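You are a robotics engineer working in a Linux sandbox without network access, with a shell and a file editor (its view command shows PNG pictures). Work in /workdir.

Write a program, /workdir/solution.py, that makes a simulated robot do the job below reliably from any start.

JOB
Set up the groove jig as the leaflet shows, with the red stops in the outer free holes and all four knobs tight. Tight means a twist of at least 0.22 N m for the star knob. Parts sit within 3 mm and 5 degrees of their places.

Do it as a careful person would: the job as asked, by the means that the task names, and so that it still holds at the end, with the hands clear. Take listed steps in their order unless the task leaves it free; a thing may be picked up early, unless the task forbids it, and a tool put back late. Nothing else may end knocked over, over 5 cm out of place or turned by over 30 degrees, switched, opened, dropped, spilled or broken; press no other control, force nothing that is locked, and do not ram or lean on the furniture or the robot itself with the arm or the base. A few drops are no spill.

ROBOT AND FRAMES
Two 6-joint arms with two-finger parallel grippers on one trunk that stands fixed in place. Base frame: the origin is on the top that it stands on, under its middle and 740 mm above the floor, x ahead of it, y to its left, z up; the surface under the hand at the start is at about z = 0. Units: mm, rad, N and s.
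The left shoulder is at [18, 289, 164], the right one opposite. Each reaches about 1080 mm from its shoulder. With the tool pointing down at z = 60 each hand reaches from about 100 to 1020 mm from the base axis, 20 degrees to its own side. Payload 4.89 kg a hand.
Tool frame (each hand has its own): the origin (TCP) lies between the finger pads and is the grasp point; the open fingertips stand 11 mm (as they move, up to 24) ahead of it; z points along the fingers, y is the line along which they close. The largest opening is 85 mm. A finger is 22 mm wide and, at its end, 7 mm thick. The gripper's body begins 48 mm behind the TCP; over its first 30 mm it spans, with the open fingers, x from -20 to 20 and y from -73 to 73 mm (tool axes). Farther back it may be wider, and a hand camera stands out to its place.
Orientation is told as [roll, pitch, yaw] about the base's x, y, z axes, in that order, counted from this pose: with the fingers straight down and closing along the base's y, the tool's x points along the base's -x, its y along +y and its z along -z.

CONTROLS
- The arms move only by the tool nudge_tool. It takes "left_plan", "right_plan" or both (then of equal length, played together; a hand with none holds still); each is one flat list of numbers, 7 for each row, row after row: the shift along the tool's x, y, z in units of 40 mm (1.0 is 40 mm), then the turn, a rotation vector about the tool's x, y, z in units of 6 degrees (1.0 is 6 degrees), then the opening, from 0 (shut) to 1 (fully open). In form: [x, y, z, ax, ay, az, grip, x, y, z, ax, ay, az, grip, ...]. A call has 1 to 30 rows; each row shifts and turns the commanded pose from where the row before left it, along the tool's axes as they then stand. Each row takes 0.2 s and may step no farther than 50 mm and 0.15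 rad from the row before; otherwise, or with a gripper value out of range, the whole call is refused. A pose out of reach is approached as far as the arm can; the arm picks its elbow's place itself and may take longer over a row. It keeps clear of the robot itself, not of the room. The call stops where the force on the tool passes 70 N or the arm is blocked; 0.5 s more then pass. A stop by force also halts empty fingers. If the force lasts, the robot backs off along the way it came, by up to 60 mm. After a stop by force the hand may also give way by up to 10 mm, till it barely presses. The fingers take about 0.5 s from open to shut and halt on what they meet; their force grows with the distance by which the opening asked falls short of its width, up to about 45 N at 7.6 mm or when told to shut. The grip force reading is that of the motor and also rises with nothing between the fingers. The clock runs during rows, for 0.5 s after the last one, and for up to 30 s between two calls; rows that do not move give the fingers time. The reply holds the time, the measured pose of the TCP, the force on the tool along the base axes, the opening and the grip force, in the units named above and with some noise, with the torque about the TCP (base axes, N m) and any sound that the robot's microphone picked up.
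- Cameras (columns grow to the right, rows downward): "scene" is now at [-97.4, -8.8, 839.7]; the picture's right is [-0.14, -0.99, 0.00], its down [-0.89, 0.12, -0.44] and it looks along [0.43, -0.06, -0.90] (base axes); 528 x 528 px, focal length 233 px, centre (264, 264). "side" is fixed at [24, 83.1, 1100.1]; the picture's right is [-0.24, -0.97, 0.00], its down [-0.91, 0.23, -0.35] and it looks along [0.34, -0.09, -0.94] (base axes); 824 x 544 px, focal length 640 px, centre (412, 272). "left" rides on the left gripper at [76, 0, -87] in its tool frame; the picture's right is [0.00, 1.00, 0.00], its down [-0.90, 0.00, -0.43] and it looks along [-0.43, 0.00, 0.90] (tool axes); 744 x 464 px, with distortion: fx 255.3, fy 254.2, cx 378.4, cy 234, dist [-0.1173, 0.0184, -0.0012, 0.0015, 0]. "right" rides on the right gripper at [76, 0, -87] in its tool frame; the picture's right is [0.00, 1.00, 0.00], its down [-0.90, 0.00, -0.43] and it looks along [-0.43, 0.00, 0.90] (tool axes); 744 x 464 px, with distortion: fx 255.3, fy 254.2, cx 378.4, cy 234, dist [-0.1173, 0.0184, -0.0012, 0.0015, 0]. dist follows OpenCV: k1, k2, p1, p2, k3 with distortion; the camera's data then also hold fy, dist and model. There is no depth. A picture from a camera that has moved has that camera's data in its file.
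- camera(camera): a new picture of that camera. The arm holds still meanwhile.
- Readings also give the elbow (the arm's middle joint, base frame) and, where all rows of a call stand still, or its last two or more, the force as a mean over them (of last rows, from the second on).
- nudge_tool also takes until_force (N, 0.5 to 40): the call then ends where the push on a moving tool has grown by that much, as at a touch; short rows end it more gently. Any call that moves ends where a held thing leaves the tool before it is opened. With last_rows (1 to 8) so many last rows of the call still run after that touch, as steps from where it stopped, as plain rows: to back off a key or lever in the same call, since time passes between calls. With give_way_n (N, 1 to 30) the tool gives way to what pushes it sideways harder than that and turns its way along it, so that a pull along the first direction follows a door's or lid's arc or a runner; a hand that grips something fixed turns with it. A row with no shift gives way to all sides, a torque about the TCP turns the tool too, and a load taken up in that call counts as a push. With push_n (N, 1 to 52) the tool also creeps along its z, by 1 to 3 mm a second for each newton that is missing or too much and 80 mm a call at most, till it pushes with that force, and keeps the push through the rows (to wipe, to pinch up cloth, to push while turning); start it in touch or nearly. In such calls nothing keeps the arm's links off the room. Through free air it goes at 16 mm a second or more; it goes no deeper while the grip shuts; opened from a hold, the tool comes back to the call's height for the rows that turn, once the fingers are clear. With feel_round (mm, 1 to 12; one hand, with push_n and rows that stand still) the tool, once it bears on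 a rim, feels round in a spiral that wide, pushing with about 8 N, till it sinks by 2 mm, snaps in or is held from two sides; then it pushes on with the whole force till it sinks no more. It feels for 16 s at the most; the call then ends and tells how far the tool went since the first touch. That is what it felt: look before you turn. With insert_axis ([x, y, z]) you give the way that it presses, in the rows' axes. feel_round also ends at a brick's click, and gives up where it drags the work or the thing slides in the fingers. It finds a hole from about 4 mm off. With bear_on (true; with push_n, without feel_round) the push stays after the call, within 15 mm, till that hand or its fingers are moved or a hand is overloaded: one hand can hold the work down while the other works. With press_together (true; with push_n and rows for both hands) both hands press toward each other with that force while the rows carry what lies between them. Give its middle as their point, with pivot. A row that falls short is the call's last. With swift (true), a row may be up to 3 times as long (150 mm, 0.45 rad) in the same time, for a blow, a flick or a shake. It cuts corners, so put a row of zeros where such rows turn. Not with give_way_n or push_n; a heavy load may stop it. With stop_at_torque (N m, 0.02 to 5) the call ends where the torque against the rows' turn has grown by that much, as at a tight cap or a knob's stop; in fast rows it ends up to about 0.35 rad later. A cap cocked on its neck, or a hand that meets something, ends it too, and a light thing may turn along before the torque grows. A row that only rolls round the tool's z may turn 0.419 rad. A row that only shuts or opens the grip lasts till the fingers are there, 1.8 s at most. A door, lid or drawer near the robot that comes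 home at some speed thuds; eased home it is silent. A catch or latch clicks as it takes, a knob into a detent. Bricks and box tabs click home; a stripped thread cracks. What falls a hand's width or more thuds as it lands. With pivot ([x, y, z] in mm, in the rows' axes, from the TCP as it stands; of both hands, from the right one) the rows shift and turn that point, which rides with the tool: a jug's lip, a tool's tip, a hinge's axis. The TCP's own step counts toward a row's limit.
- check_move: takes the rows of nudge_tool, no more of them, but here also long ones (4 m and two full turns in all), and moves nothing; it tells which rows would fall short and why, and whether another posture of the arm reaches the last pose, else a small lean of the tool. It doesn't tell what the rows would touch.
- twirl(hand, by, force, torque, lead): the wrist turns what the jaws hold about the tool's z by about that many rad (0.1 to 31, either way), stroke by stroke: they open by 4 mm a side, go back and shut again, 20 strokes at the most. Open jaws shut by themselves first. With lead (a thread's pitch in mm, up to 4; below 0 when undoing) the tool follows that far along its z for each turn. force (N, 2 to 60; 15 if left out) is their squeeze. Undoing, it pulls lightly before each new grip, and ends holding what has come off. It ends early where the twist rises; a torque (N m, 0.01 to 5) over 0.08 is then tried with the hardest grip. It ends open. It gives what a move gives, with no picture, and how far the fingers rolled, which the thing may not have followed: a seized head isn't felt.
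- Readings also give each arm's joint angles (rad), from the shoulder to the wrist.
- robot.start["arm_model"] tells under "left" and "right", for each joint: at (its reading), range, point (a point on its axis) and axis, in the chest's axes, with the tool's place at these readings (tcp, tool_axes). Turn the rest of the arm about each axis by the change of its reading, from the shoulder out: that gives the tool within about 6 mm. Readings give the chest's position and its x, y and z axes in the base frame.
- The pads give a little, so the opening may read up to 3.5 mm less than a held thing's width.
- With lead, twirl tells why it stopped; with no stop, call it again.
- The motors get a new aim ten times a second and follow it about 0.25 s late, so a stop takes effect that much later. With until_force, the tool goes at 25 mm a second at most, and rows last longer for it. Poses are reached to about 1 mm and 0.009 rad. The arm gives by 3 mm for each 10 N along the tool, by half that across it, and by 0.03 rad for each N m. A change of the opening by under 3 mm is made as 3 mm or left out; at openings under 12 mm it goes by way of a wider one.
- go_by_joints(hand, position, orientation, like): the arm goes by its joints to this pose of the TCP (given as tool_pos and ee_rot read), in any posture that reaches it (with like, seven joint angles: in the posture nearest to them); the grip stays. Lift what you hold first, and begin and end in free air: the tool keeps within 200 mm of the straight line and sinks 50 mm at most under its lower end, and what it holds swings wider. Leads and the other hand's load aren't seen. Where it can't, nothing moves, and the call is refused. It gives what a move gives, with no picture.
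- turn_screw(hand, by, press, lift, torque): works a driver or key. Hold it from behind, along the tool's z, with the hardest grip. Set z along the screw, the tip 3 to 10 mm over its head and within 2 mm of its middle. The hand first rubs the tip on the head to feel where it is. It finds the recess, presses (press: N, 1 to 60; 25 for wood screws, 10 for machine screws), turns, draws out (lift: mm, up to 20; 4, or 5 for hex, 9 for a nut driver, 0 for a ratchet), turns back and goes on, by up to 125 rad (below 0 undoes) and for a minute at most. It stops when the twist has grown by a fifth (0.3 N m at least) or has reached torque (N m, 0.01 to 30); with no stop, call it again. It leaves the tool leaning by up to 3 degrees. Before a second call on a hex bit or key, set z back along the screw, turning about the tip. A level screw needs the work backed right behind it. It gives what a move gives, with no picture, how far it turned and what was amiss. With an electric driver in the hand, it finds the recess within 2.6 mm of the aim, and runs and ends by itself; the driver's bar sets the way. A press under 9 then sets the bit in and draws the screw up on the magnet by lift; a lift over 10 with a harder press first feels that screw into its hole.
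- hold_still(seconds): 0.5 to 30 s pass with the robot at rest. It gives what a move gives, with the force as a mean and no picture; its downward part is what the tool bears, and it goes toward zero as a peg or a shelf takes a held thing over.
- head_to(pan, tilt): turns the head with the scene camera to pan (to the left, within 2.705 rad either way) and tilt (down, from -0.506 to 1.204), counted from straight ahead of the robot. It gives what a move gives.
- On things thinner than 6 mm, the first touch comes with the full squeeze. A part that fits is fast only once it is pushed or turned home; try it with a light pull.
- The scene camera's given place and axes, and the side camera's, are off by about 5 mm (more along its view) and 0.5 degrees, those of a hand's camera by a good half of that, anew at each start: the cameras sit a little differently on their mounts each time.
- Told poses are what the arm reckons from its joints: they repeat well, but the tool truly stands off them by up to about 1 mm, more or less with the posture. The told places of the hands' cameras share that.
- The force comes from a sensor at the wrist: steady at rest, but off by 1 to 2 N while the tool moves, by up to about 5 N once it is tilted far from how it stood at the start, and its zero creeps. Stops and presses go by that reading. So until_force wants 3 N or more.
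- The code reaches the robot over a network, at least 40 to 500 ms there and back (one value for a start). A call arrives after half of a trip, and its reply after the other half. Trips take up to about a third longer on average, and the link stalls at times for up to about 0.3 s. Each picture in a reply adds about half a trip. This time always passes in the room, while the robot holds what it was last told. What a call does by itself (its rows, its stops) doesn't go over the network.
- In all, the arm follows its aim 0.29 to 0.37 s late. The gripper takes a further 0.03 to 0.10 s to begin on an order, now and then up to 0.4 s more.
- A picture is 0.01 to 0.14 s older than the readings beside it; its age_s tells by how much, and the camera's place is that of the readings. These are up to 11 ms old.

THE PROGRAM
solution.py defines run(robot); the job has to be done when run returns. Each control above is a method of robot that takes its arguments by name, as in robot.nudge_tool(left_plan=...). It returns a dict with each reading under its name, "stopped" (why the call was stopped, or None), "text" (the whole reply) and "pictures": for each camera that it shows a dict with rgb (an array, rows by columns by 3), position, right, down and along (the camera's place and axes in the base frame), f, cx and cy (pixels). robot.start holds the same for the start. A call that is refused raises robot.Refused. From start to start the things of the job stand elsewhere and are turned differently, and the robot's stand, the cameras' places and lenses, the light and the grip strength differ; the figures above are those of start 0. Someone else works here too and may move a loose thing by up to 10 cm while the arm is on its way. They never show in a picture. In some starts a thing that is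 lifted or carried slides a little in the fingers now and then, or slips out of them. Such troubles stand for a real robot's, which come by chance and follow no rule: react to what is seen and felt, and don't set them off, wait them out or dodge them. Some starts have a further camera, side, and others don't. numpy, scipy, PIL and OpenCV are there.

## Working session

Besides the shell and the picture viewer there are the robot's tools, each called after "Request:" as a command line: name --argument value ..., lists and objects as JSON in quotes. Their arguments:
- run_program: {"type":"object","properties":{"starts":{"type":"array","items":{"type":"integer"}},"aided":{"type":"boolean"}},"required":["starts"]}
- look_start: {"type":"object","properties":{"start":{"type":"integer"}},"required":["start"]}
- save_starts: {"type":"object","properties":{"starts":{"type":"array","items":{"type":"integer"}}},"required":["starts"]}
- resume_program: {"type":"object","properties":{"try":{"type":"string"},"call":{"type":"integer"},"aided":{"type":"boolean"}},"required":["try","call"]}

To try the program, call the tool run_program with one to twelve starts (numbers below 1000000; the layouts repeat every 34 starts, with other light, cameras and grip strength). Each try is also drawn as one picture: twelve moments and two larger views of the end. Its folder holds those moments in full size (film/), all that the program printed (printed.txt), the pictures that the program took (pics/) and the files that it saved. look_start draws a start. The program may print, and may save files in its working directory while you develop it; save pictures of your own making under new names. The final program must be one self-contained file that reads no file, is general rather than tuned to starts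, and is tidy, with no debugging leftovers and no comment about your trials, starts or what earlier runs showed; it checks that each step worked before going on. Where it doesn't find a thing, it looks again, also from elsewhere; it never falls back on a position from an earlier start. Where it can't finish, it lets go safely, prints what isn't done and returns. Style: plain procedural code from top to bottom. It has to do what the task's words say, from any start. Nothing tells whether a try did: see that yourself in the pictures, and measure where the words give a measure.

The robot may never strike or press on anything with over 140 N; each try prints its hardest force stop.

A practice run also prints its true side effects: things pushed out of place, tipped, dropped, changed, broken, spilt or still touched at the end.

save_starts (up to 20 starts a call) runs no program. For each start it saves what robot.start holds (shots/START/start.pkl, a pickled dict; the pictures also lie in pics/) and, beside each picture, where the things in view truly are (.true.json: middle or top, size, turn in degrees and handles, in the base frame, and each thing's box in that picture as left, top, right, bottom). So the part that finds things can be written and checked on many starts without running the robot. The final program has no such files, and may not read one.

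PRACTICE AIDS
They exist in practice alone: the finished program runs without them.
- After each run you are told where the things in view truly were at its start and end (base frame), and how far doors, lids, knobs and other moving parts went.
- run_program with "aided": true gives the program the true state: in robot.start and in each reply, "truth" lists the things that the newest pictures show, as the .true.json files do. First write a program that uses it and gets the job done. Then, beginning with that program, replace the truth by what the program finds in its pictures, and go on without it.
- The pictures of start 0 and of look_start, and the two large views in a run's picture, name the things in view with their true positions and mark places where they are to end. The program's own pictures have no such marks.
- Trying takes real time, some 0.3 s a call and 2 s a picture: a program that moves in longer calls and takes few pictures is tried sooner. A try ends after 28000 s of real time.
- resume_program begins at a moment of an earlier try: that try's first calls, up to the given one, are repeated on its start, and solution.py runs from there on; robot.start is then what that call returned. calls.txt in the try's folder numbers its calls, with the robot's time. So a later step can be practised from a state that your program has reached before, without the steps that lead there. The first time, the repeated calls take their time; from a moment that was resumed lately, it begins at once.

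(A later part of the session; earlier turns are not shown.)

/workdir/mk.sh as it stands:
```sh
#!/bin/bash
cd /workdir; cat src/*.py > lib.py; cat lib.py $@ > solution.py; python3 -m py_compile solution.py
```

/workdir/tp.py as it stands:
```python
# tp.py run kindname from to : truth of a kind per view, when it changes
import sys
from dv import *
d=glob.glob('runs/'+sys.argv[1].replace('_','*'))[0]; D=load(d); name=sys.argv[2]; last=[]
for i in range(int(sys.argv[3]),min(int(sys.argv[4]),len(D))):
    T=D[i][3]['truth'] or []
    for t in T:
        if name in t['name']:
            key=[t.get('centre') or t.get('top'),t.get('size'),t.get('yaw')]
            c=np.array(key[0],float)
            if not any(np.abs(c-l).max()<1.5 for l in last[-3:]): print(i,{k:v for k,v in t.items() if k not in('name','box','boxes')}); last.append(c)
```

```bash
cd /workdir && grep -c "blocked_views" lib.py && cat sim.py && (python3 sim.py $(seq 0 16) > /tmp/s1.txt 2>&1 & python3 sim.py $(seq 17 33) > /tmp/s2.txt 2>&1; wait; cat /tmp/s1.txt /tmp/s2.txt | cut -c1-260)
```

```text
4
from dv import *
import time,sys
def layout(n):
    setup(); state.plate=shift(*PL[str(n)]); T=tr.things(n)
    lf=[t for t in T if t['name']=='leaflet'][0]; state.leaflet=flat_pose(*lf['centre'][:2],0,np.radians(lf['yaw']+90))
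    for k,c,t in truth(n):
        y=np.radians(t['yaw']+90*(k in('batten','stop')))
        P=flat_pose(c[0],c[1],round(c[2]-SIZE[k][2]/2) if k!='batten' else 0,y)
        if k=='stop':
            P=flat_pose(c[0],c[1],c[2]-4,y)
            if n==4 and c[2]<20: P=flat_pose(c[0],c[1],16,y)@turn(x=np.pi)
            if c[2]<10: P=flat_pose(c[0],c[1],9,y)@turn(x=np.pi/2)@shift(z=-3.5)
        if k=='pin' and c[2]!=29: P=flat_pose(*c,y+np.pi/2)@turn(y=np.pi/2)@shift(z=-29)
        state.loose.append(Thing(k,P))
    if n==28: state.loose.append(Thing('pin',shift(68,-317)))
    if n==7: state.loose.append(Thing('pin',shift(313,-506)))
lib.can_reach=lambda h,t: arm_spheres(h,t[None])[2][0]>-5
def desc(p):
    a=np.degrees(tilt(p.thing.pose@p.grasp)); return '%s%s%.1f%s'%(p.thing.kind[0],p.hand[0].upper(),p.cost,'/%d'%round(a) if a>3 else '')
if __name__=='__main__':
  for n in (map(int,sys.argv[1:]) if sys.argv[1:] else range(34)):
    layout(n); out=[]; t0=time.time()
    for t in state.loose:
        if box_gap([jig_zone()],middle(t.kind,t.pose)[None],0)<0:
            r=plan_relay(t); out.append('clear:'+(desc(r[0]) if r else 'NO')); t.pose=r[1]
    for k,P in job_steps():
        goals=alike(k,state.plate@P); ts=[t for t in state.loose if t.kind==k]
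        for a in range(2):
            best=[p for t in ts if (p:=best_pick(t,goals,fitting_costs(k)))]
            if best or not ts: break
            t=ts[0]; t1=time.time(); r=plan_relay(t,goals)
            if not r: out.append('%s:NO%s'%(k,middle(k,t.pose).round())); state.loose.remove(t); break
            out.append('relay(%s>%d,%d;%ds)'%(desc(r[0]),*r[1][:2,3],time.time()-t1)); t.pose=r[1]
        if best:
            p=min(best,key=lambda p:p.cost); state.loose.remove(p.thing)
            if '/' in desc(p) or p.cost>.7: out.append(desc(p))
        state.fitted.append(Thing(k,state.plate@P))
    print(n,' '.join(out),round(time.time()-t0),flush=True)
0 bR0.5/10 bR0.9/10 pR0.3/10 kL1.7 12
1 bR1.2/20 pR1.8/30 rL0.7/10 13
2 bR0.6/10 relay(pR2.6/20>257,-178;0s) pL4.6/40 rL0.9 kL1.4 kL1.5 relay(kR1.7/30>357,-428;1s) kL2.7 relay(kR2.5/40>350,-429;2s) kL2.7 stop:NO[467. 147.   9.] 27
3 bR1.7/30 rL1.3 kR1.0 relay(kR0.3/10>463,-374;3s) kR0.9 relay(kR2.0/40>242,-178;5s) relay(kR1.5/30>454,-374;3s) 25
4 fL0.8/10 relay(kR0.3/10>460,-595;1s) stop:NO[ 520. -235.    8.] 26
5 bR4.3/40 fL1.0/10 pR0.6/10 rL0.7/10 relay(kR0.3/10>370,-460;2s) relay(kR0.5/20>452,-442;3s) 17
6 pR0.4/10 rL0.7/10 relay(kR0.5/20>276,-230;3s) relay(kR1.1/30>336,-350;3s) 18
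7 fL1.0/10 relay(kR1.1/30>289,-245;3s) relay(kR0.8/20>452,-442;2s) 17
8 bR1.6/20 pR0.3/10 rL1.3 relay(kR0.8/10>284,-594;1s) relay(kR0.5/20>314,-544;2s) 14
9 bR1.0 relay(kR1.7/30>370,-460;2s) 17
10 bR1.0/10 pR0.7/20 relay(kR0.2/10>370,-460;2s) relay(kR0.1/10>609,-404;1s) relay(kR0.4/10>445,-449;2s) 18
11 bR0.8 relay(kR1.4/30>289,-245;3s) relay(kR0.4/10>404,-392;2s) kL1.8 relay(kR0.5/20>454,-374;2s) sR1.0 20
12 bR0.5/10 fL0.8/10 relay(kR0.5/20>353,-380;2s) relay(kR0.6/20>343,-475;2s) relay(kR0.5/20>604,-425;1s) 17
13 bR0.5/10 bR0.8 kR2.0 relay(kR2.9/40>284,-594;1s) 12
14 bR1.3/20 pR0.3/10 relay(kR0.8/20>370,-460;2s) relay(kR0.3/10>373,-443;2s) 17
15 clear:pR0.3 bR1.5 pR0.3/10 relay(pL0.6>176,97;1s) pL3.2/40 rL0.8 rL0.7/10 relay(kR3.1/50>252,-193;3s) relay(kR2.3/30>348,-342;4s) relay(kR0.6/20>373,-403;1s) kL1.7 21
16 bR0.6/10 bR1.2/20 rL0.7/10 kL1.4 relay(kR0.2/10>402,-528;2s) 15
17 bR0.5/10 bR2.4/30 fL2.0/20 kR1.4 sR1.0 13
18 relay(kR1.1/30>289,-245;3s) relay(kR0.5/20>476,-431;2s) relay(kR0.3/10>342,-364;2s) relay(kR1.4/30>327,-331;3s) 24
19 relay(bR7.4/60>198,-158;0s) bR1.0/20 pR0.5/10 rL1.2/20 relay(kR1.3/30>473,-372;3s) 18
20 bR0.5/10 kR1.0 relay(kR1.2/20>379,-413;2s) kL2.3 relay(kR0.3/10>473,-372;2s) 16
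21 bR1.3 pR0.3/10 pR0.7/20 relay(kR0.5/20>465,-443;2s) relay(kR2.6/40>302,-279;3s) relay(kR0.2/10>604,-425;2s) 20
22 bR0.5/10 fL0.8/10 kR0.9 relay(kR0.9/20>370,-460;2s) relay(kR0.7/20>452,-442;2s) stop:NO[ 427. -184.    9.] 27
23 bR0.5/10 pR0.6/10 rL0.9/10 relay(kR0.4/10>463,-374;2s) kR0.9 relay(kR1.1/30>242,-178;4s) relay(kR1.8/30>350,-429;2s) kL2.7 relay(kR0.5/10>307,-272;3s) sR1.1 22
24 bR1.0/10 relay(kR0.6/20>465,-443;2s) sR0.8 15
25 rL0.9/10 relay(kR0.9/20>213,-171;6s) 18
26 bR1.0/20 fL1.2/20 relay(kR2.1/30>284,-594;1s) relay(kR0.5/20>541,-579;1s) kR1.0 14
27 bR0.7/10 pR0.3/10 kL1.5 relay(kR1.1/30>353,-380;3s) relay(kR2.3/30>343,-475;3s) 17
28 clear:pR0.3 bR0.5/10 bR0.5/10 pR4.0/50 relay(pR0.6>299,-272;1s) pR3.4/40 rL0.7/10 rL1.5 kL1.4 relay(kR1.1/30>342,-364;3s) relay(kR2.2/30>339,-572;2s) 21
29 bR0.5/10 pR0.9/20 rL0.7/10 sR0.8 13
30 kL1.8 14
31 bR0.7 pR0.9/20 rL0.7/10 kL1.6 relay(kR1.1/30>353,-380;3s) relay(kR0.9/20>473,-372;3s) relay(kR3.0/40>252,-193;2s) 21
32 bR0.5/10 bR0.7/10 fL0.5/10 kR1.1 relay(kR1.4/30>353,-380;3s) relay(kR0.2/10>591,-542;1s) 16
33 bR0.5/10 bR2.1/10 rL0.7/10 16
```

```bash
cd /workdir && ./mk.sh t_dev.py && du -sh runs && df -h . | tail -1
```

```text
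3.4G	runs
/dev/vda        252G  5.0G   77G   7% /
```

Request:
run_program --starts '[342,345,359,361,373,367,341,343,355,368,363,371]' --aided true

```text
start 342: the program ran to its end; ended at 1515 s after 602 calls; force stops 0; side effects: none; picture: runs/025_start342/film.png
truly, at the start (base frame, mm): drawer front middle [365.0, 508.0, 9.0], turned -1.0 degrees; jig batten middle [217.0, -157.0, 10.0], turned -94.0 degrees; guide rail middle [300.0, 298.0, 5.0], turned -5.0 degrees; end stop middle [470.0, 150.0, 9.0], turned -134.0 degrees; index pin middle [187.0, -344.0, 9.0], turned 102.0 degrees; jig batten middle [272.0, -235.0, 10.0], turned -92.0 degrees; guide rail middle [401.0, 390.0, 5.0], turned -2.0 degrees; end stop middle [463.0, -179.0, 26.0], turned -73.0 degrees; index pin middle [352.0, -375.0, 29.0], turned 150.0 degrees; star knob middle [273.0, -330.0, 12.0], turned -178.0 degrees; star knob middle [300.0, -398.0, 12.0], turned 63.0 degrees; star knob middle [393.0, -487.0, 12.0], turned -156.0 degrees; star knob middle [205.0, -447.0, 12.0], turned -135.0 degrees; leaflet middle [583.0, 74.0, 133.0], turned -90.0 degrees
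truly, at the end (base frame, mm): drawer front middle [346.0, 74.0, 27.0], turned -90.0 degrees; jig batten middle [347.0, -76.0, 27.0], turned -90.0 degrees; guide rail middle [283.0, 75.0, 42.0], turned -90.0 degrees; end stop middle [346.0, -17.0, 50.0], turned 90.0 degrees; index pin middle [346.0, -43.0, 37.0], turned 38.0 degrees; jig batten middle [347.0, 225.0, 27.0], turned -90.0 degrees; guide rail middle [407.0, 75.0, 42.0], turned -90.0 degrees; end stop middle [345.0, 167.0, 50.0], turned -90.0 degrees; index pin middle [346.0, 191.0, 37.0], turned -156.0 degrees; star knob middle [284.0, 224.0, 59.0], turned -152.0 degrees; star knob middle [408.0, 224.0, 59.0], turned 96.0 degrees; star knob middle [408.0, -76.0, 59.0], turned -174.0 degrees; star knob middle [284.0, -76.0, 59.0], turned -144.0 degrees
6 Trying again: the left hand got no grip on the rail.
13 The jig is set up, with all four knobs tight.

start 345: the program ran to its end; ended at 1482 s after 500 calls; force stops 0; side effects: none; picture: runs/025_start345/film.png
truly, at the start (base frame, mm): drawer front middle [270.0, 506.0, 9.0], turned -43.0 degrees; jig batten middle [171.0, -69.0, 10.0], turned 176.0 degrees; guide rail middle [318.0, 278.0, 5.0], turned 1.0 degrees; end stop middle [496.0, -236.0, 26.0], turned -90.0 degrees; index pin middle [627.0, -241.0, 29.0], turned -22.0 degrees; jig batten middle [224.0, -375.0, 10.0], turned 18.0 degrees; guide rail middle [312.0, 347.0, 5.0], turned -177.0 degrees; end stop middle [496.0, -286.0, 26.0], turned -90.0 degrees; index pin middle [326.0, -373.0, 29.0], turned -29.0 degrees; star knob middle [384.0, -411.0, 12.0], turned -80.0 degrees; star knob middle [401.0, -493.0, 12.0], turned 6.0 degrees; star knob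 middle [482.0, -398.0, 12.0], turned -166.0 degrees; star knob middle [474.0, -495.0, 12.0], turned 92.0 degrees; leaflet middle [571.0, 25.0, 133.0], turned -87.0 degrees
truly, at the end (base frame, mm): drawer front middle [347.0, 24.0, 27.0], turned 90.0 degrees; jig batten middle [346.0, 174.0, 27.0], turned 90.0 degrees; guide rail middle [407.0, 23.0, 42.0], turned -90.0 degrees; end stop middle [346.0, -68.0, 50.0], turned -90.0 degrees; index pin middle [346.0, -93.0, 37.0], turned -22.0 degrees; jig batten middle [346.0, -126.0, 27.0], turned 90.0 degrees; guide rail middle [283.0, 23.0, 42.0], turned 90.0 degrees; end stop middle [345.0, 116.0, 50.0], turned -90.0 degrees; index pin middle [346.0, 141.0, 37.0], turned 49.0 degrees; star knob middle [408.0, 174.0, 59.0], turned -179.0 degrees; star knob middle [284.0, -126.0, 59.0], turned 71.0 degrees; star knob middle [284.0, 174.0, 59.0], turned -111.0 degrees; star knob middle [408.0, -126.0, 59.0], turned 179.0 degrees
4 Trying again: the right hand found no way to the pin.
13 The jig is set up, with all four knobs tight.

start 359: the program ran to its end; ended at 1517 s after 564 calls; force stops 0; side effects: none; picture: runs/025_start359/film.png
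truly, at the start (base frame, mm): drawer front middle [319.0, 525.0, 9.0], turned -11.0 degrees; jig batten middle [173.0, 143.0, 10.0], turned -3.0 degrees; guide rail middle [221.0, 283.0, 5.0], turned 4.0 degrees; end stop middle [496.0, -186.0, 26.0], turned -90.0 degrees; index pin middle [264.0, -194.0, 29.0], turned 167.0 degrees; jig batten middle [211.0, -378.0, 10.0], turned 26.0 degrees; guide rail middle [340.0, 372.0, 5.0], turned -4.0 degrees; end stop middle [496.0, -236.0, 26.0], turned -90.0 degrees; index pin middle [437.0, -402.0, 29.0], turned 170.0 degrees; star knob middle [345.0, -359.0, 12.0], turned 17.0 degrees; star knob middle [337.0, -233.0, 12.0], turned 35.0 degrees; star knob middle [624.0, -331.0, 12.0], turned -155.0 degrees; star knob middle [501.0, -469.0, 12.0], turned -126.0 degrees; leaflet middle [566.0, 68.0, 133.0], turned -88.0 degrees
truly, at the end (base frame, mm): drawer front middle [346.0, 74.0, 27.0], turned 90.0 degrees; jig batten middle [346.0, 223.0, 27.0], turned 90.0 degrees; guide rail middle [283.0, 74.0, 42.0], turned -90.0 degrees; end stop middle [345.0, -18.0, 50.0], turned -90.0 degrees; index pin middle [346.0, 191.0, 37.0], turned -146.0 degrees; jig batten middle [346.0, -76.0, 27.0], turned -90.0 degrees; guide rail middle [407.0, 74.0, 42.0], turned -90.0 degrees; end stop middle [346.0, 165.0, 50.0], turned -90.0 degrees; index pin middle [346.0, -43.0, 37.0], turned -93.0 degrees; star knob middle [408.0, -76.0, 59.0], turned 37.0 degrees; star knob middle [408.0, 224.0, 59.0], turned 38.0 degrees; star knob middle [284.0, 224.0, 59.0], turned -116.0 degrees; star knob middle [284.0, -76.0, 59.0], turned -111.0 degrees
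1 Trying again: the batten slipped out of the right hand.
13 The jig is set up, with all four knobs tight.

start 361: the program ran to its end; ended at 1480 s after 671 calls; force stops 0; side effects: none; picture: runs/025_start361/film.png
truly, at the start (base frame, mm): drawer front middle [388.0, 529.0, 9.0], turned 5.0 degrees; jig batten middle [337.0, -187.0, 10.0], turned -82.0 degrees; guide rail middle [323.0, 252.0, 5.0], turned 5.0 degrees; end stop middle [546.0, -236.0, 26.0], turned -90.0 degrees; index pin middle [277.0, -484.0, 29.0], turned -3.0 degrees; jig batten middle [320.0, -258.0, 10.0], turned -86.0 degrees; guide rail middle [344.0, 374.0, 5.0], turned 4.0 degrees; end stop middle [546.0, -286.0, 26.0], turned -90.0 degrees; index pin middle [519.0, -482.0, 29.0], turned 43.0 degrees; star knob middle [430.0, -503.0, 12.0], turned 44.0 degrees; star knob middle [158.0, -369.0, 12.0], turned 99.0 degrees; star knob middle [386.0, -419.0, 12.0], turned -140.0 degrees; star knob middle [592.0, -442.0, 12.0], turned -22.0 degrees; leaflet middle [626.0, 58.0, 133.0], turned -89.0 degrees
truly, at the end (base frame, mm): drawer front middle [396.0, 24.0, 27.0], turned -90.0 degrees; jig batten middle [396.0, -126.0, 27.0], turned -90.0 degrees; guide rail middle [457.0, 25.0, 42.0], turned -90.0 degrees; end stop middle [396.0, -67.0, 50.0], turned -90.0 degrees; index pin middle [396.0, 141.0, 37.0], turned 129.0 degrees; jig batten middle [396.0, 175.0, 27.0], turned -90.0 degrees; guide rail middle [333.0, 25.0, 42.0], turned -90.0 degrees; end stop middle [395.0, 116.0, 50.0], turned -90.0 degrees; index pin middle [396.0, -93.0, 37.0], turned 113.0 degrees; star knob middle [458.0, -126.0, 59.0], turned 127.0 degrees; star knob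 middle [334.0, -126.0, 59.0], turned 146.0 degrees; star knob middle [458.0, 174.0, 59.0], turned -84.0 degrees; star knob middle [334.0, 174.0, 59.0], turned 38.0 degrees
3 Trying again: the pin does not go in.
10 Trying again: the right hand got no grip on the knob.
13 The jig is set up, with all four knobs tight.

start 373: the program ran to its end; ended at 1344 s after 460 calls; force stops 0; side effects: none; picture: runs/025_start373/film.png
truly, at the start (base frame, mm): drawer front middle [328.0, 491.0, 9.0], turned -65.0 degrees; jig batten middle [260.0, -449.0, 10.0], turned -165.0 degrees; guide rail middle [251.0, 261.0, 5.0], turned -1.0 degrees; end stop middle [496.0, -236.0, 26.0], turned -90.0 degrees; index pin middle [601.0, -273.0, 29.0], turned -60.0 degrees; jig batten middle [163.0, -203.0, 10.0], turned -85.0 degrees; guide rail middle [333.0, 323.0, 5.0], turned 1.0 degrees; end stop middle [496.0, -286.0, 26.0], turned -90.0 degrees; index pin middle [371.0, -216.0, 29.0], turned -144.0 degrees; star knob middle [509.0, -428.0, 12.0], turned 177.0 degrees; star knob middle [312.0, -303.0, 12.0], turned -111.0 degrees; star knob middle [391.0, -424.0, 12.0], turned -52.0 degrees; star knob middle [317.0, -241.0, 12.0], turned -5.0 degrees; leaflet middle [568.0, 37.0, 133.0], turned -89.0 degrees
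truly, at the end (base frame, mm): drawer front middle [346.0, 24.0, 27.0], turned 90.0 degrees; jig batten middle [345.0, -126.0, 27.0], turned -90.0 degrees; guide rail middle [283.0, 25.0, 42.0], turned -90.0 degrees; end stop middle [346.0, -67.0, 50.0], turned -90.0 degrees; index pin middle [346.0, -93.0, 37.0], turned -19.0 degrees; jig batten middle [345.0, 174.0, 27.0], turned -90.0 degrees; guide rail middle [407.0, 25.0, 42.0], turned -90.0 degrees; end stop middle [345.0, 117.0, 50.0], turned -90.0 degrees; index pin middle [346.0, 141.0, 37.0], turned -113.0 degrees; star knob middle [284.0, -126.0, 59.0], turned 175.0 degrees; star knob middle [408.0, 174.0, 59.0], turned -80.0 degrees; star knob middle [408.0, -126.0, 59.0], turned -20.0 degrees; star knob middle [284.0, 174.0, 59.0], turned 33.0 degrees
13 The jig is set up, with all four knobs tight.

start 367: the program ran to its end; ended at 1357 s after 521 calls; force stops 0; side effects: none; picture: runs/025_start367/film.png
truly, at the start (base frame, mm): drawer front middle [507.0, 430.0, 9.0], turned 4.0 degrees; jig batten middle [334.0, -205.0, 10.0], turned 82.0 degrees; guide rail middle [406.0, 536.0, 5.0], turned -7.0 degrees; end stop middle [546.0, -236.0, 26.0], turned -90.0 degrees; index pin middle [529.0, -423.0, 29.0], turned -105.0 degrees; jig batten middle [247.0, -305.0, 10.0], turned -87.0 degrees; guide rail middle [513.0, 342.0, 5.0], turned -1.0 degrees; end stop middle [546.0, -286.0, 26.0], turned -90.0 degrees; index pin middle [697.0, -316.0, 29.0], turned 90.0 degrees; star knob middle [416.0, -464.0, 12.0], turned -33.0 degrees; star knob middle [211.0, -383.0, 12.0], turned 87.0 degrees; star knob middle [192.0, -510.0, 12.0], turned -94.0 degrees; star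 knob middle [294.0, -398.0, 12.0], turned 62.0 degrees; leaflet middle [618.0, 35.0, 133.0], turned -91.0 degrees
truly, at the end (base frame, mm): drawer front middle [397.0, 24.0, 27.0], turned -90.0 degrees; jig batten middle [396.0, 174.0, 27.0], turned 90.0 degrees; guide rail middle [333.0, 25.0, 42.0], turned -90.0 degrees; end stop middle [396.0, -68.0, 50.0], turned -91.0 degrees; index pin middle [396.0, 141.0, 37.0], turned -49.0 degrees; jig batten middle [397.0, -126.0, 27.0], turned -90.0 degrees; guide rail middle [457.0, 24.0, 42.0], turned -90.0 degrees; end stop middle [395.0, 116.0, 50.0], turned -90.0 degrees; index pin middle [397.0, -93.0, 37.0], turned 135.0 degrees; star knob middle [458.0, 174.0, 59.0], turned 4.0 degrees; star knob middle [334.0, -126.0, 59.0], turned 127.0 degrees; star knob middle [458.0, -126.0, 59.0], turned 9.0 degrees; star knob middle [334.0, 174.0, 59.0], turned 67.0 degrees
13 The jig is set up, with all four knobs tight.

start 341: the program ran to its end; ended at 1249 s after 461 calls; force stops 0; side effects: none; picture: runs/025_start341/film.png
truly, at the start (base frame, mm): drawer front middle [491.0, 447.0, 9.0], turned -167.0 degrees; jig batten middle [222.0, -323.0, 10.0], turned -90.0 degrees; guide rail middle [377.0, 176.0, 5.0], turned 0.0 degrees; end stop middle [546.0, -336.0, 26.0], turned -90.0 degrees; index pin middle [192.0, -379.0, 29.0], turned -133.0 degrees; jig batten middle [335.0, -409.0, 10.0], turned -78.0 degrees; guide rail middle [275.0, 256.0, 5.0], turned -1.0 degrees; end stop middle [546.0, -386.0, 26.0], turned -90.0 degrees; index pin middle [456.0, -509.0, 29.0], turned 78.0 degrees; star knob middle [658.0, -494.0, 12.0], turned -39.0 degrees; star knob middle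 [588.0, -510.0, 12.0], turned 14.0 degrees; star knob middle [405.0, -493.0, 12.0], turned -65.0 degrees; star knob middle [293.0, -622.0, 12.0], turned 33.0 degrees; leaflet middle [633.0, -76.0, 133.0], turned -90.0 degrees
truly, at the end (base frame, mm): drawer front middle [397.0, -76.0, 27.0], turned 90.0 degrees; jig batten middle [397.0, -226.0, 27.0], turned -90.0 degrees; guide rail middle [457.0, -75.0, 42.0], turned -90.0 degrees; end stop middle [396.0, -167.0, 50.0], turned -90.0 degrees; index pin middle [396.0, -193.0, 37.0], turned 14.0 degrees; jig batten middle [396.0, 74.0, 27.0], turned -90.0 degrees; guide rail middle [333.0, -76.0, 42.0], turned -90.0 degrees; end stop middle [396.0, 16.0, 50.0], turned -90.0 degrees; index pin middle [396.0, 41.0, 37.0], turned 151.0 degrees; star knob middle [458.0, 74.0, 59.0], turned 8.0 degrees; star knob middle [458.0, -226.0, 59.0], turned 36.0 degrees; star knob middle [334.0, -226.0, 59.0], turned -53.0 degrees; star knob middle [334.0, 74.0, 59.0], turned 121.0 degrees
13 The jig is set up, with all four knobs tight.

start 343: the program ran to its end; ended at 2170 s after 1032 calls; force stops 112, the hardest at 174 N; side effects: none; picture: runs/025_start343/film.png
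truly, at the start (base frame, mm): drawer front middle [413.0, 514.0, 9.0], turned -23.0 degrees; jig batten middle [148.0, 52.0, 10.0], turned 28.0 degrees; guide rail middle [293.0, 292.0, 5.0], turned 7.0 degrees; end stop middle [496.0, -186.0, 26.0], turned -90.0 degrees; index pin middle [362.0, -134.0, 29.0], turned -71.0 degrees; jig batten middle [123.0, -166.0, 10.0], turned -101.0 degrees; guide rail middle [331.0, 391.0, 5.0], turned 176.0 degrees; end stop middle [496.0, -236.0, 26.0], turned -90.0 degrees; index pin middle [634.0, -228.0, 29.0], turned -134.0 degrees; star knob middle [259.0, -267.0, 12.0], turned -36.0 degrees; star knob middle [532.0, -387.0, 12.0], turned 36.0 degrees; star knob middle [162.0, -284.0, 12.0], turned -60.0 degrees; star knob middle [517.0, -479.0, 12.0], turned -12.0 degrees; leaflet middle [580.0, 63.0, 133.0], turned -91.0 degrees
truly, at the end (base frame, mm): drawer front middle [346.0, 74.0, 27.0], turned -90.0 degrees; jig batten middle [346.0, 224.0, 27.0], turned 90.0 degrees; guide rail middle [283.0, 74.0, 42.0], turned 90.0 degrees; end stop middle [496.0, -186.0, 26.0], turned -90.0 degrees; index pin middle [346.0, 191.0, 37.0], turned -49.0 degrees; jig batten middle [346.0, -76.0, 28.0], turned -90.0 degrees; guide rail middle [407.0, 74.0, 42.0], turned 90.0 degrees; end stop middle [496.0, -236.0, 26.0], turned -90.0 degrees; index pin middle [346.0, -43.0, 37.0], turned -95.0 degrees; star knob middle [408.0, 224.0, 59.0], turned 170.0 degrees; star knob middle [408.0, -76.0, 59.0], turned -92.0 degrees; star knob middle [284.0, -76.0, 62.0], turned -120.0 degrees; star knob middle [284.0, 224.0, 59.0], turned -3.0 degrees
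6 Trying again: the left hand got no grip on the rail.
10 Trying again: the knob did not run down its stud.
10 Trying again: the right hand found no way with the knob.
10 Trying again: the right hand found no way with the knob.
10 Trying again: the right hand found no way with the knob.
10 Trying again: the right hand found no way with the knob.
10 Trying again: the right hand found no way with the knob.
10 Trying again: the right hand found no way with the knob.
10 Trying again: the right hand found no way with the knob.
10 Trying again: the right hand found no way with the knob.
10 Trying again: the right hand found no way with the knob.
10 Trying again: the right hand found no way with the knob.
10 Trying again: the right hand found no way with the knob.
10 Trying again: the right hand found no way with the knob.
10 Trying again: the right hand found no way with the knob.
10 Stopped: the knob could not be fitted. Not fitted: knob, stop, stop.

start 355: the program ran to its end; ended at 1510 s after 592 calls; force stops 0; side effects: none; picture: runs/025_start355/film.png
truly, at the start (base frame, mm): drawer front middle [374.0, 508.0, 9.0], turned 166.0 degrees; jig batten middle [491.0, -347.0, 10.0], turned -84.0 degrees; guide rail middle [299.0, 332.0, 5.0], turned 1.0 degrees; end stop middle [496.0, -186.0, 26.0], turned -90.0 degrees; index pin middle [436.0, -28.0, 27.0], turned -93.0 degrees; jig batten middle [307.0, -151.0, 10.0], turned -98.0 degrees; guide rail middle [336.0, 388.0, 5.0], turned 0.0 degrees; end stop middle [496.0, -236.0, 26.0], turned -90.0 degrees; index pin middle [237.0, -315.0, 29.0], turned 160.0 degrees; star knob middle [101.0, -278.0, 12.0], turned 12.0 degrees; star knob middle [316.0, -319.0, 12.0], turned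 11.0 degrees; star knob middle [279.0, -487.0, 12.0], turned -16.0 degrees; star knob middle [397.0, -434.0, 12.0], turned -20.0 degrees; leaflet middle [583.0, 74.0, 133.0], turned -90.0 degrees
truly, at the end (base frame, mm): drawer front middle [346.0, 74.0, 27.0], turned 90.0 degrees; jig batten middle [346.0, -75.0, 27.0], turned -90.0 degrees; guide rail middle [407.0, 75.0, 42.0], turned -90.0 degrees; end stop middle [345.0, -17.0, 50.0], turned -90.0 degrees; index pin middle [346.0, -43.0, 37.0], turned -98.0 degrees; jig batten middle [345.0, 224.0, 27.0], turned -90.0 degrees; guide rail middle [283.0, 74.0, 42.0], turned 90.0 degrees; end stop middle [345.0, 166.0, 50.0], turned -90.0 degrees; index pin middle [346.0, 191.0, 37.0], turned -158.0 degrees; star knob middle [284.0, 224.0, 59.0], turned -92.0 degrees; star knob middle [408.0, 224.0, 59.0], turned 38.0 degrees; star knob middle [284.0, -76.0, 59.0], turned -24.0 degrees; star knob middle [408.0, -76.0, 59.0], turned -2.0 degrees
0 Trying again: the batten does not lie as it was thought to.
5 Trying again: the left hand got no grip on the rail.
13 The jig is set up, with all four knobs tight.

start 368: the program ran to its end; ended at 2845 s after 1630 calls; force stops 1, the hardest at 70 N; side effects: none; picture: runs/025_start368/film.png
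truly, at the start (base frame, mm): drawer front middle [416.0, 397.0, 9.0], turned 10.0 degrees; jig batten middle [126.0, -170.0, 10.0], turned 143.0 degrees; guide rail middle [275.0, 176.0, 5.0], turned 5.0 degrees; end stop middle [496.0, -286.0, 26.0], turned -90.0 degrees; index pin middle [439.0, -198.0, 27.0], turned 44.0 degrees; jig batten middle [260.0, -315.0, 10.0], turned -95.0 degrees; guide rail middle [264.0, 291.0, 5.0], turned 2.0 degrees; end stop middle [496.0, -336.0, 26.0], turned -90.0 degrees; star knob middle [302.0, -405.0, 12.0], turned -34.0 degrees; star knob middle [633.0, -416.0, 12.0], turned -120.0 degrees; star knob middle [216.0, -378.0, 12.0], turned -91.0 degrees; star knob middle [243.0, -572.0, 12.0], turned -30.0 degrees; leaflet middle [575.0, 15.0, 133.0], turned -89.0 degrees
truly, at the end (base frame, mm): drawer front middle [346.0, -25.0, 27.0], turned -90.0 degrees; jig batten middle [346.0, -175.0, 27.0], turned 90.0 degrees; guide rail middle [407.0, -25.0, 42.0], turned -90.0 degrees; end stop middle [346.0, 67.0, 50.0], turned -90.0 degrees; index pin middle [346.0, 91.0, 37.0], turned 75.0 degrees; jig batten middle [346.0, 125.0, 27.0], turned -90.0 degrees; guide rail middle [283.0, -25.0, 42.0], turned -90.0 degrees; end stop middle [346.0, -117.0, 50.0], turned -90.0 degrees; index pin middle [346.0, -143.0, 37.0], turned 82.0 degrees; star knob middle [284.0, -176.0, 59.0], turned -55.0 degrees; star knob middle [408.0, 124.0, 59.0], turned -82.0 degrees; star knob middle [408.0, -176.0, 59.0], turned -84.0 degrees; star knob middle [284.0, 124.0, 59.0], turned 10.0 degrees
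3 Trying again: the right hand got no grip on the pin.
4 Trying again: the right hand got no grip on the pin.
8 Trying again: the knob did not run down its stud.
10 Trying again: the knob does not lie as it was thought to.
10 Trying again: the right hand found no way with the knob.
13 The jig is set up, with all four knobs tight.

start 363: the program ran to its end; ended at 1461 s after 532 calls; force stops 0; side effects: none; picture: runs/025_start363/film.png
truly, at the start (base frame, mm): drawer front middle [491.0, 503.0, 9.0], turned -176.0 degrees; jig batten middle [224.0, -145.0, 10.0], turned -102.0 degrees; guide rail middle [247.0, 311.0, 5.0], turned 6.0 degrees; end stop middle [496.0, -186.0, 26.0], turned -90.0 degrees; index pin middle [344.0, -384.0, 29.0], turned -94.0 degrees; jig batten middle [270.0, -222.0, 10.0], turned -88.0 degrees; guide rail middle [365.0, 410.0, 5.0], turned -2.0 degrees; end stop middle [496.0, -236.0, 26.0], turned -90.0 degrees; index pin middle [620.0, -201.0, 29.0], turned 144.0 degrees; star knob middle [463.0, -401.0, 12.0], turned -126.0 degrees; star knob middle [180.0, -309.0, 12.0], turned -146.0 degrees; star knob middle [229.0, -447.0, 12.0], turned 168.0 degrees; star knob middle [246.0, -320.0, 12.0], turned -49.0 degrees; leaflet middle [548.0, 62.0, 133.0], turned -90.0 degrees
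truly, at the end (base frame, mm): drawer front middle [346.0, 75.0, 27.0], turned 90.0 degrees; jig batten middle [346.0, -76.0, 27.0], turned -90.0 degrees; guide rail middle [283.0, 75.0, 42.0], turned -90.0 degrees; end stop middle [346.0, -17.0, 50.0], turned -90.0 degrees; index pin middle [346.0, 191.0, 37.0], turned -7.0 degrees; jig batten middle [346.0, 224.0, 27.0], turned -90.0 degrees; guide rail middle [407.0, 75.0, 42.0], turned -90.0 degrees; end stop middle [346.0, 167.0, 50.0], turned -90.0 degrees; index pin middle [346.0, -43.0, 37.0], turned 170.0 degrees; star knob middle [408.0, -76.0, 59.0], turned -119.0 degrees; star knob middle [408.0, 224.0, 59.0], turned -142.0 degrees; star knob middle [284.0, 224.0, 59.0], turned -174.0 degrees; star knob middle [284.0, -76.0, 59.0], turned -32.0 degrees
13 The jig is set up, with all four knobs tight.

start 371: the program ran to its end; ended at 1423 s after 525 calls; force stops 0; side effects: none; picture: runs/025_start371/film.png
truly, at the start (base frame, mm): drawer front middle [409.0, 535.0, 9.0], turned 21.0 degrees; jig batten middle [136.0, -53.0, 10.0], turned 164.0 degrees; guide rail middle [304.0, 329.0, 5.0], turned 1.0 degrees; end stop middle [496.0, -186.0, 26.0], turned -90.0 degrees; index pin middle [366.0, -458.0, 29.0], turned -152.0 degrees; jig batten middle [256.0, -232.0, 10.0], turned -85.0 degrees; guide rail middle [336.0, 388.0, 5.0], turned 0.0 degrees; end stop middle [496.0, -236.0, 26.0], turned -90.0 degrees; index pin middle [315.0, -326.0, 29.0], turned 96.0 degrees; star knob middle [208.0, -384.0, 12.0], turned 18.0 degrees; star knob middle [363.0, -404.0, 12.0], turned 176.0 degrees; star knob middle [482.0, -442.0, 12.0], turned 17.0 degrees; star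 knob middle [109.0, -299.0, 12.0], turned -15.0 degrees; leaflet middle [577.0, 65.0, 133.0], turned -92.0 degrees
truly, at the end (base frame, mm): drawer front middle [346.0, 75.0, 27.0], turned -90.0 degrees; jig batten middle [345.0, -75.0, 27.0], turned 90.0 degrees; guide rail middle [407.0, 75.0, 42.0], turned -90.0 degrees; end stop middle [346.0, -17.0, 50.0], turned -90.0 degrees; index pin middle [346.0, -43.0, 37.0], turned -56.0 degrees; jig batten middle [346.0, 225.0, 27.0], turned -90.0 degrees; guide rail middle [284.0, 74.0, 42.0], turned -90.0 degrees; end stop middle [346.0, 167.0, 50.0], turned -90.0 degrees; index pin middle [346.0, 191.0, 37.0], turned 157.0 degrees; star knob middle [284.0, -76.0, 59.0], turned 69.0 degrees; star knob middle [408.0, 224.0, 59.0], turned -141.0 degrees; star knob middle [284.0, 224.0, 59.0], turned 65.0 degrees; star knob middle [408.0, -76.0, 59.0], turned 38.0 degrees
13 The jig is set up, with all four knobs tight.
```

```bash
cd /workdir; grep -n -B14 -A6 "did not run down" runs/025_start343/log.txt | cut -c1-260; echo; grep -n -B16 -A8 "did not run down" runs/025_start368/log.txt | cut -c1-260
```

```text
139-# 419 knob t=1263 real=1033 [view 85] [view 86]
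140-pick knob right [ 162. -284.    0.] 0.72 [-0.1 -0.3 -0. ] 0.001 tilt 0.7 cost 1.96
141-  grasp 32.0 [ 0.3 -0.1 -0.2] [0.4, -0.8, -0.3] [view 87]
142-  held 0.65 0.65 [-0.08  0.62  0.19] [-0.    -0.001 -0.001]
143-  put down [ 233.6 -188.2   11.9] True [view 88] [view 89]
144-pick knob right [ 234. -188.    0.] 0.89 [ 0.2 -0.8  0. ] 0.014 tilt 0.0 cost 0.51
145-  grasp 32.0 [-0.  -0.2  0.1] [0.3, 0.5, 0.1] [view 90]
146-  held 0.91 0.91 [-0.27 -0.44  0.63] [ 0.001 -0.004 -0.004]
147-  plate 0.0 0 [0. 0. 0.] 0.0 [view 91]
148-  held 0.89 0.89 [-0.49  0.07  0.14] [-0.    -0.006 -0.004]
149-  plate 0.0 0 [0. 0. 0.] 0.0
150-  stud stopped in row 10 (r [-0.4  0.2  8.4] [ 0.    0.7   0.1  -0.09 -0.02  0.04]
151-  twirl the grip shut on nothing 2.443 [280.9 -79.7  99.6]
152-  twirl the jaws are shut, and hold nothing 0.0 [280.9 -79.7  99.6]
153:!! Trying again: the knob did not run down its stud. [view 92] [view 93] [view 94] [view 95]
154-pick knob right [284. -80.  47.] 0.8 [0.4 4.1 3.3] 0.017 tilt 0.02 cost 0.01
155-  grasp 32.0 [0.1 0.4 0.4] [-4.4, 5.1, 0.3]
156-  STOP 488 stopped in row 5 (right hand): the force on the tool passed its limit at 100 N (the readings are from after the stop); the commanded pose is now the m
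157-  STOP 490 stopped in row 2 (right hand): the force on the tool passed its limit at 103 N (the readings are from after the stop); the commanded pose is now the m
158-  NO WAY right [284. -76. 119.] stopped in row 2 (right hand): the force on the tool passed its limit at 103 N (the readings are from after the stop); the commanded pose is now the measured one
159-  NO WAY right [284. -76. 100.] fell short

129-  stud stopped in row 11 (r [ 0.3 -0.1  6.8] [ 0.2  -0.4   0.1   0.11  0.    0.  ]
130-  twirl None 18.675 [408.  124.4  78.8]
131-  twirl None 15.708 [408.  124.2  77.3]
132-  twirl the twist at the wrist rose to the torque asked for 3.508 [408.2 124.4  77.1] [view 90] [view 91]
133-  plate 1.0 44 [-0.29 -0.25 -0.06] -0.2
134-  seated 0.8 80 [-0.01 -0.45  0.31] [0.5 0.5] False
135-# 981 knob t=1097 real=1059 [view 92] [view 93]
136-pick knob left [ 303. -403.   -0.] 0.91 [-1.1 -1.5  0.1] 0.011 tilt 0.0 cost 1.41
137-  grasp 32.0 [0.2 0.5 0.3] [-0.5, 0.2, -0.8] [view 94]
138-  held 0.89 0.89 [-0.4  -0.02 -0.03] [ 0.    -0.006 -0.001]
139-  plate 0.0 0 [0. 0. 0.] 0.0 [view 95]
140-  held 0.87 0.87 [-0.01 -0.2   0.58] [ 0.    -0.     0.001]
141-  plate 0.25 1 [-0.01  0.   -0.01] 0.0
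142-  stud stopped in row 10 (l [-1.   0.   8.4] [-0.2   0.2  -1.3  -0.07 -0.03  0.  ]
143-  twirl the grip shut on nothing 5.236 [282.7 125.9  82.4]
144-  twirl the jaws are shut, and hold nothing 0.0 [282.7 125.9  82.4]
145:!! Trying again: the knob did not run down its stud. [view 96] [view 97] [view 98] [view 99]
146-pick knob right [ 243. -572.   -3.] 0.93 [ 0.4 -1.3  2.6] 0.002 tilt 0.0 cost 2.1
147-  grasp 32.5 [ 0.6 -0.1  0.4] [0.5, -0.3, 0.9] [view 100]
148-  held 0.87 0.87 [0.02 0.1  0.38] [ 0.    -0.008 -0.003]
149-  plate 1.0 19 [-0.29 -0.02  0.01] 0.2 [view 101]
150-  held 0.79 0.79 [ 0.1  -0.14  0.08] [ 0.001 -0.003 -0.001]
151-  plate 0.99 16 [-0.15  0.    0.01] 0.1
152-  stud stopped in row 12 (r [-0.1 -0.8  7.9] [ 0.4   0.    0.4   0.    0.09 -0.02]
153-  twirl None 19.024 [284.  124.4  92.6]
```

```bash
cd /workdir && for s in 342 345 359 361 373 367 341 343 355 368 363 371; do echo "$s: $(python3 tp.py 025_$s leaflet 0 400 | cut -c1-45 | tr '\n' ' ')"; done; cat runs/025_*/log.txt runs/023_*/log.txt | grep -E "^  (twirl|stud)" | awk '/stud/{printf "\n"; n=split($0,a,"[][]"); printf "%s | ",a[2]} /twirl/{s=$0; sub(/ \[.*/,"",s); n=split(s,b," "); printf "%s:%s ",substr(b[2] b[3] b[4] b[7] b[8] b[9],1,24),b[n]}' | awk -F'|' '{print $2}' | sed 's/[0-9]*\.[0-9]*/&/g' | awk '{t=0;k="";for(i=1;i<=NF;i++){split($i,a,":");t+=a[2];k=k" "a[1]}; printf "%s %d\n",k,t}' | sort | uniq -c
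```

```text
342: 0 {'centre': [583.0, 74.0, 133.0], 'size': [4 
345: 0 {'centre': [571.0, 25.0, 133.0], 'size': [4 
359: 0 {'centre': [566.0, 68.0, 133.0], 'size': [4 
361: 0 {'centre': [626.0, 58.0, 133.0], 'size': [4 
373: 0 {'centre': [568.0, 37.0, 133.0], 'size': [4 
367: 0 {'centre': [618.0, 35.0, 133.0], 'size': [4 
341: 0 {'centre': [633.0, -76.0, 133.0], 'size': [ 
343: 0 {'centre': [580.0, 63.0, 133.0], 'size': [4 
355: 0 {'centre': [583.0, 74.0, 133.0], 'size': [4 
368: 0 {'centre': [575.0, 15.0, 133.0], 'size': [4 
363: 0 {'centre': [548.0, 62.0, 133.0], 'size': [4 
371: 0 {'centre': [577.0, 65.0, 133.0], 'size': [4 
      2  0
      6  None17.802 None15.708 thetwistatrosetothe 37
      2  None17.802 None15.708 thetwistatrosetothe 38
      1  None17.977 None15.533 thetwistatrosetothe 38
      6  None17.977 None15.708 thetwistatrosetothe 37
      1  None17.977 None15.708 thetwistatrosetothe 38
     24  None18.151 None15.708 thetwistatrosetothe 37
      1  None18.151 None15.708 thetwistatrosetothe 39
      5  None18.326 None15.708 thetwistatrosetothe 37
      8  None18.326 None15.708 thetwistatrosetothe 38
      1  None18.326 None15.708 thetwistatrosetothe 40
     23  None18.5 None15.708 thetwistatrosetothe 37
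      2  None18.5 None15.708 thetwistatrosetothe 40
      8  None18.675 None15.708 thetwistatrosetothe 37
      2  None18.85 None15.708 thetwistatrosetothe 37
      1  None19.024 None15.708 thetwistatrosetothe 37
      1  thegripshut2.443 thejawsareholdnothing0.0 2
      1  thegripshut5.236 thejawsareholdnothing0.0 5
```

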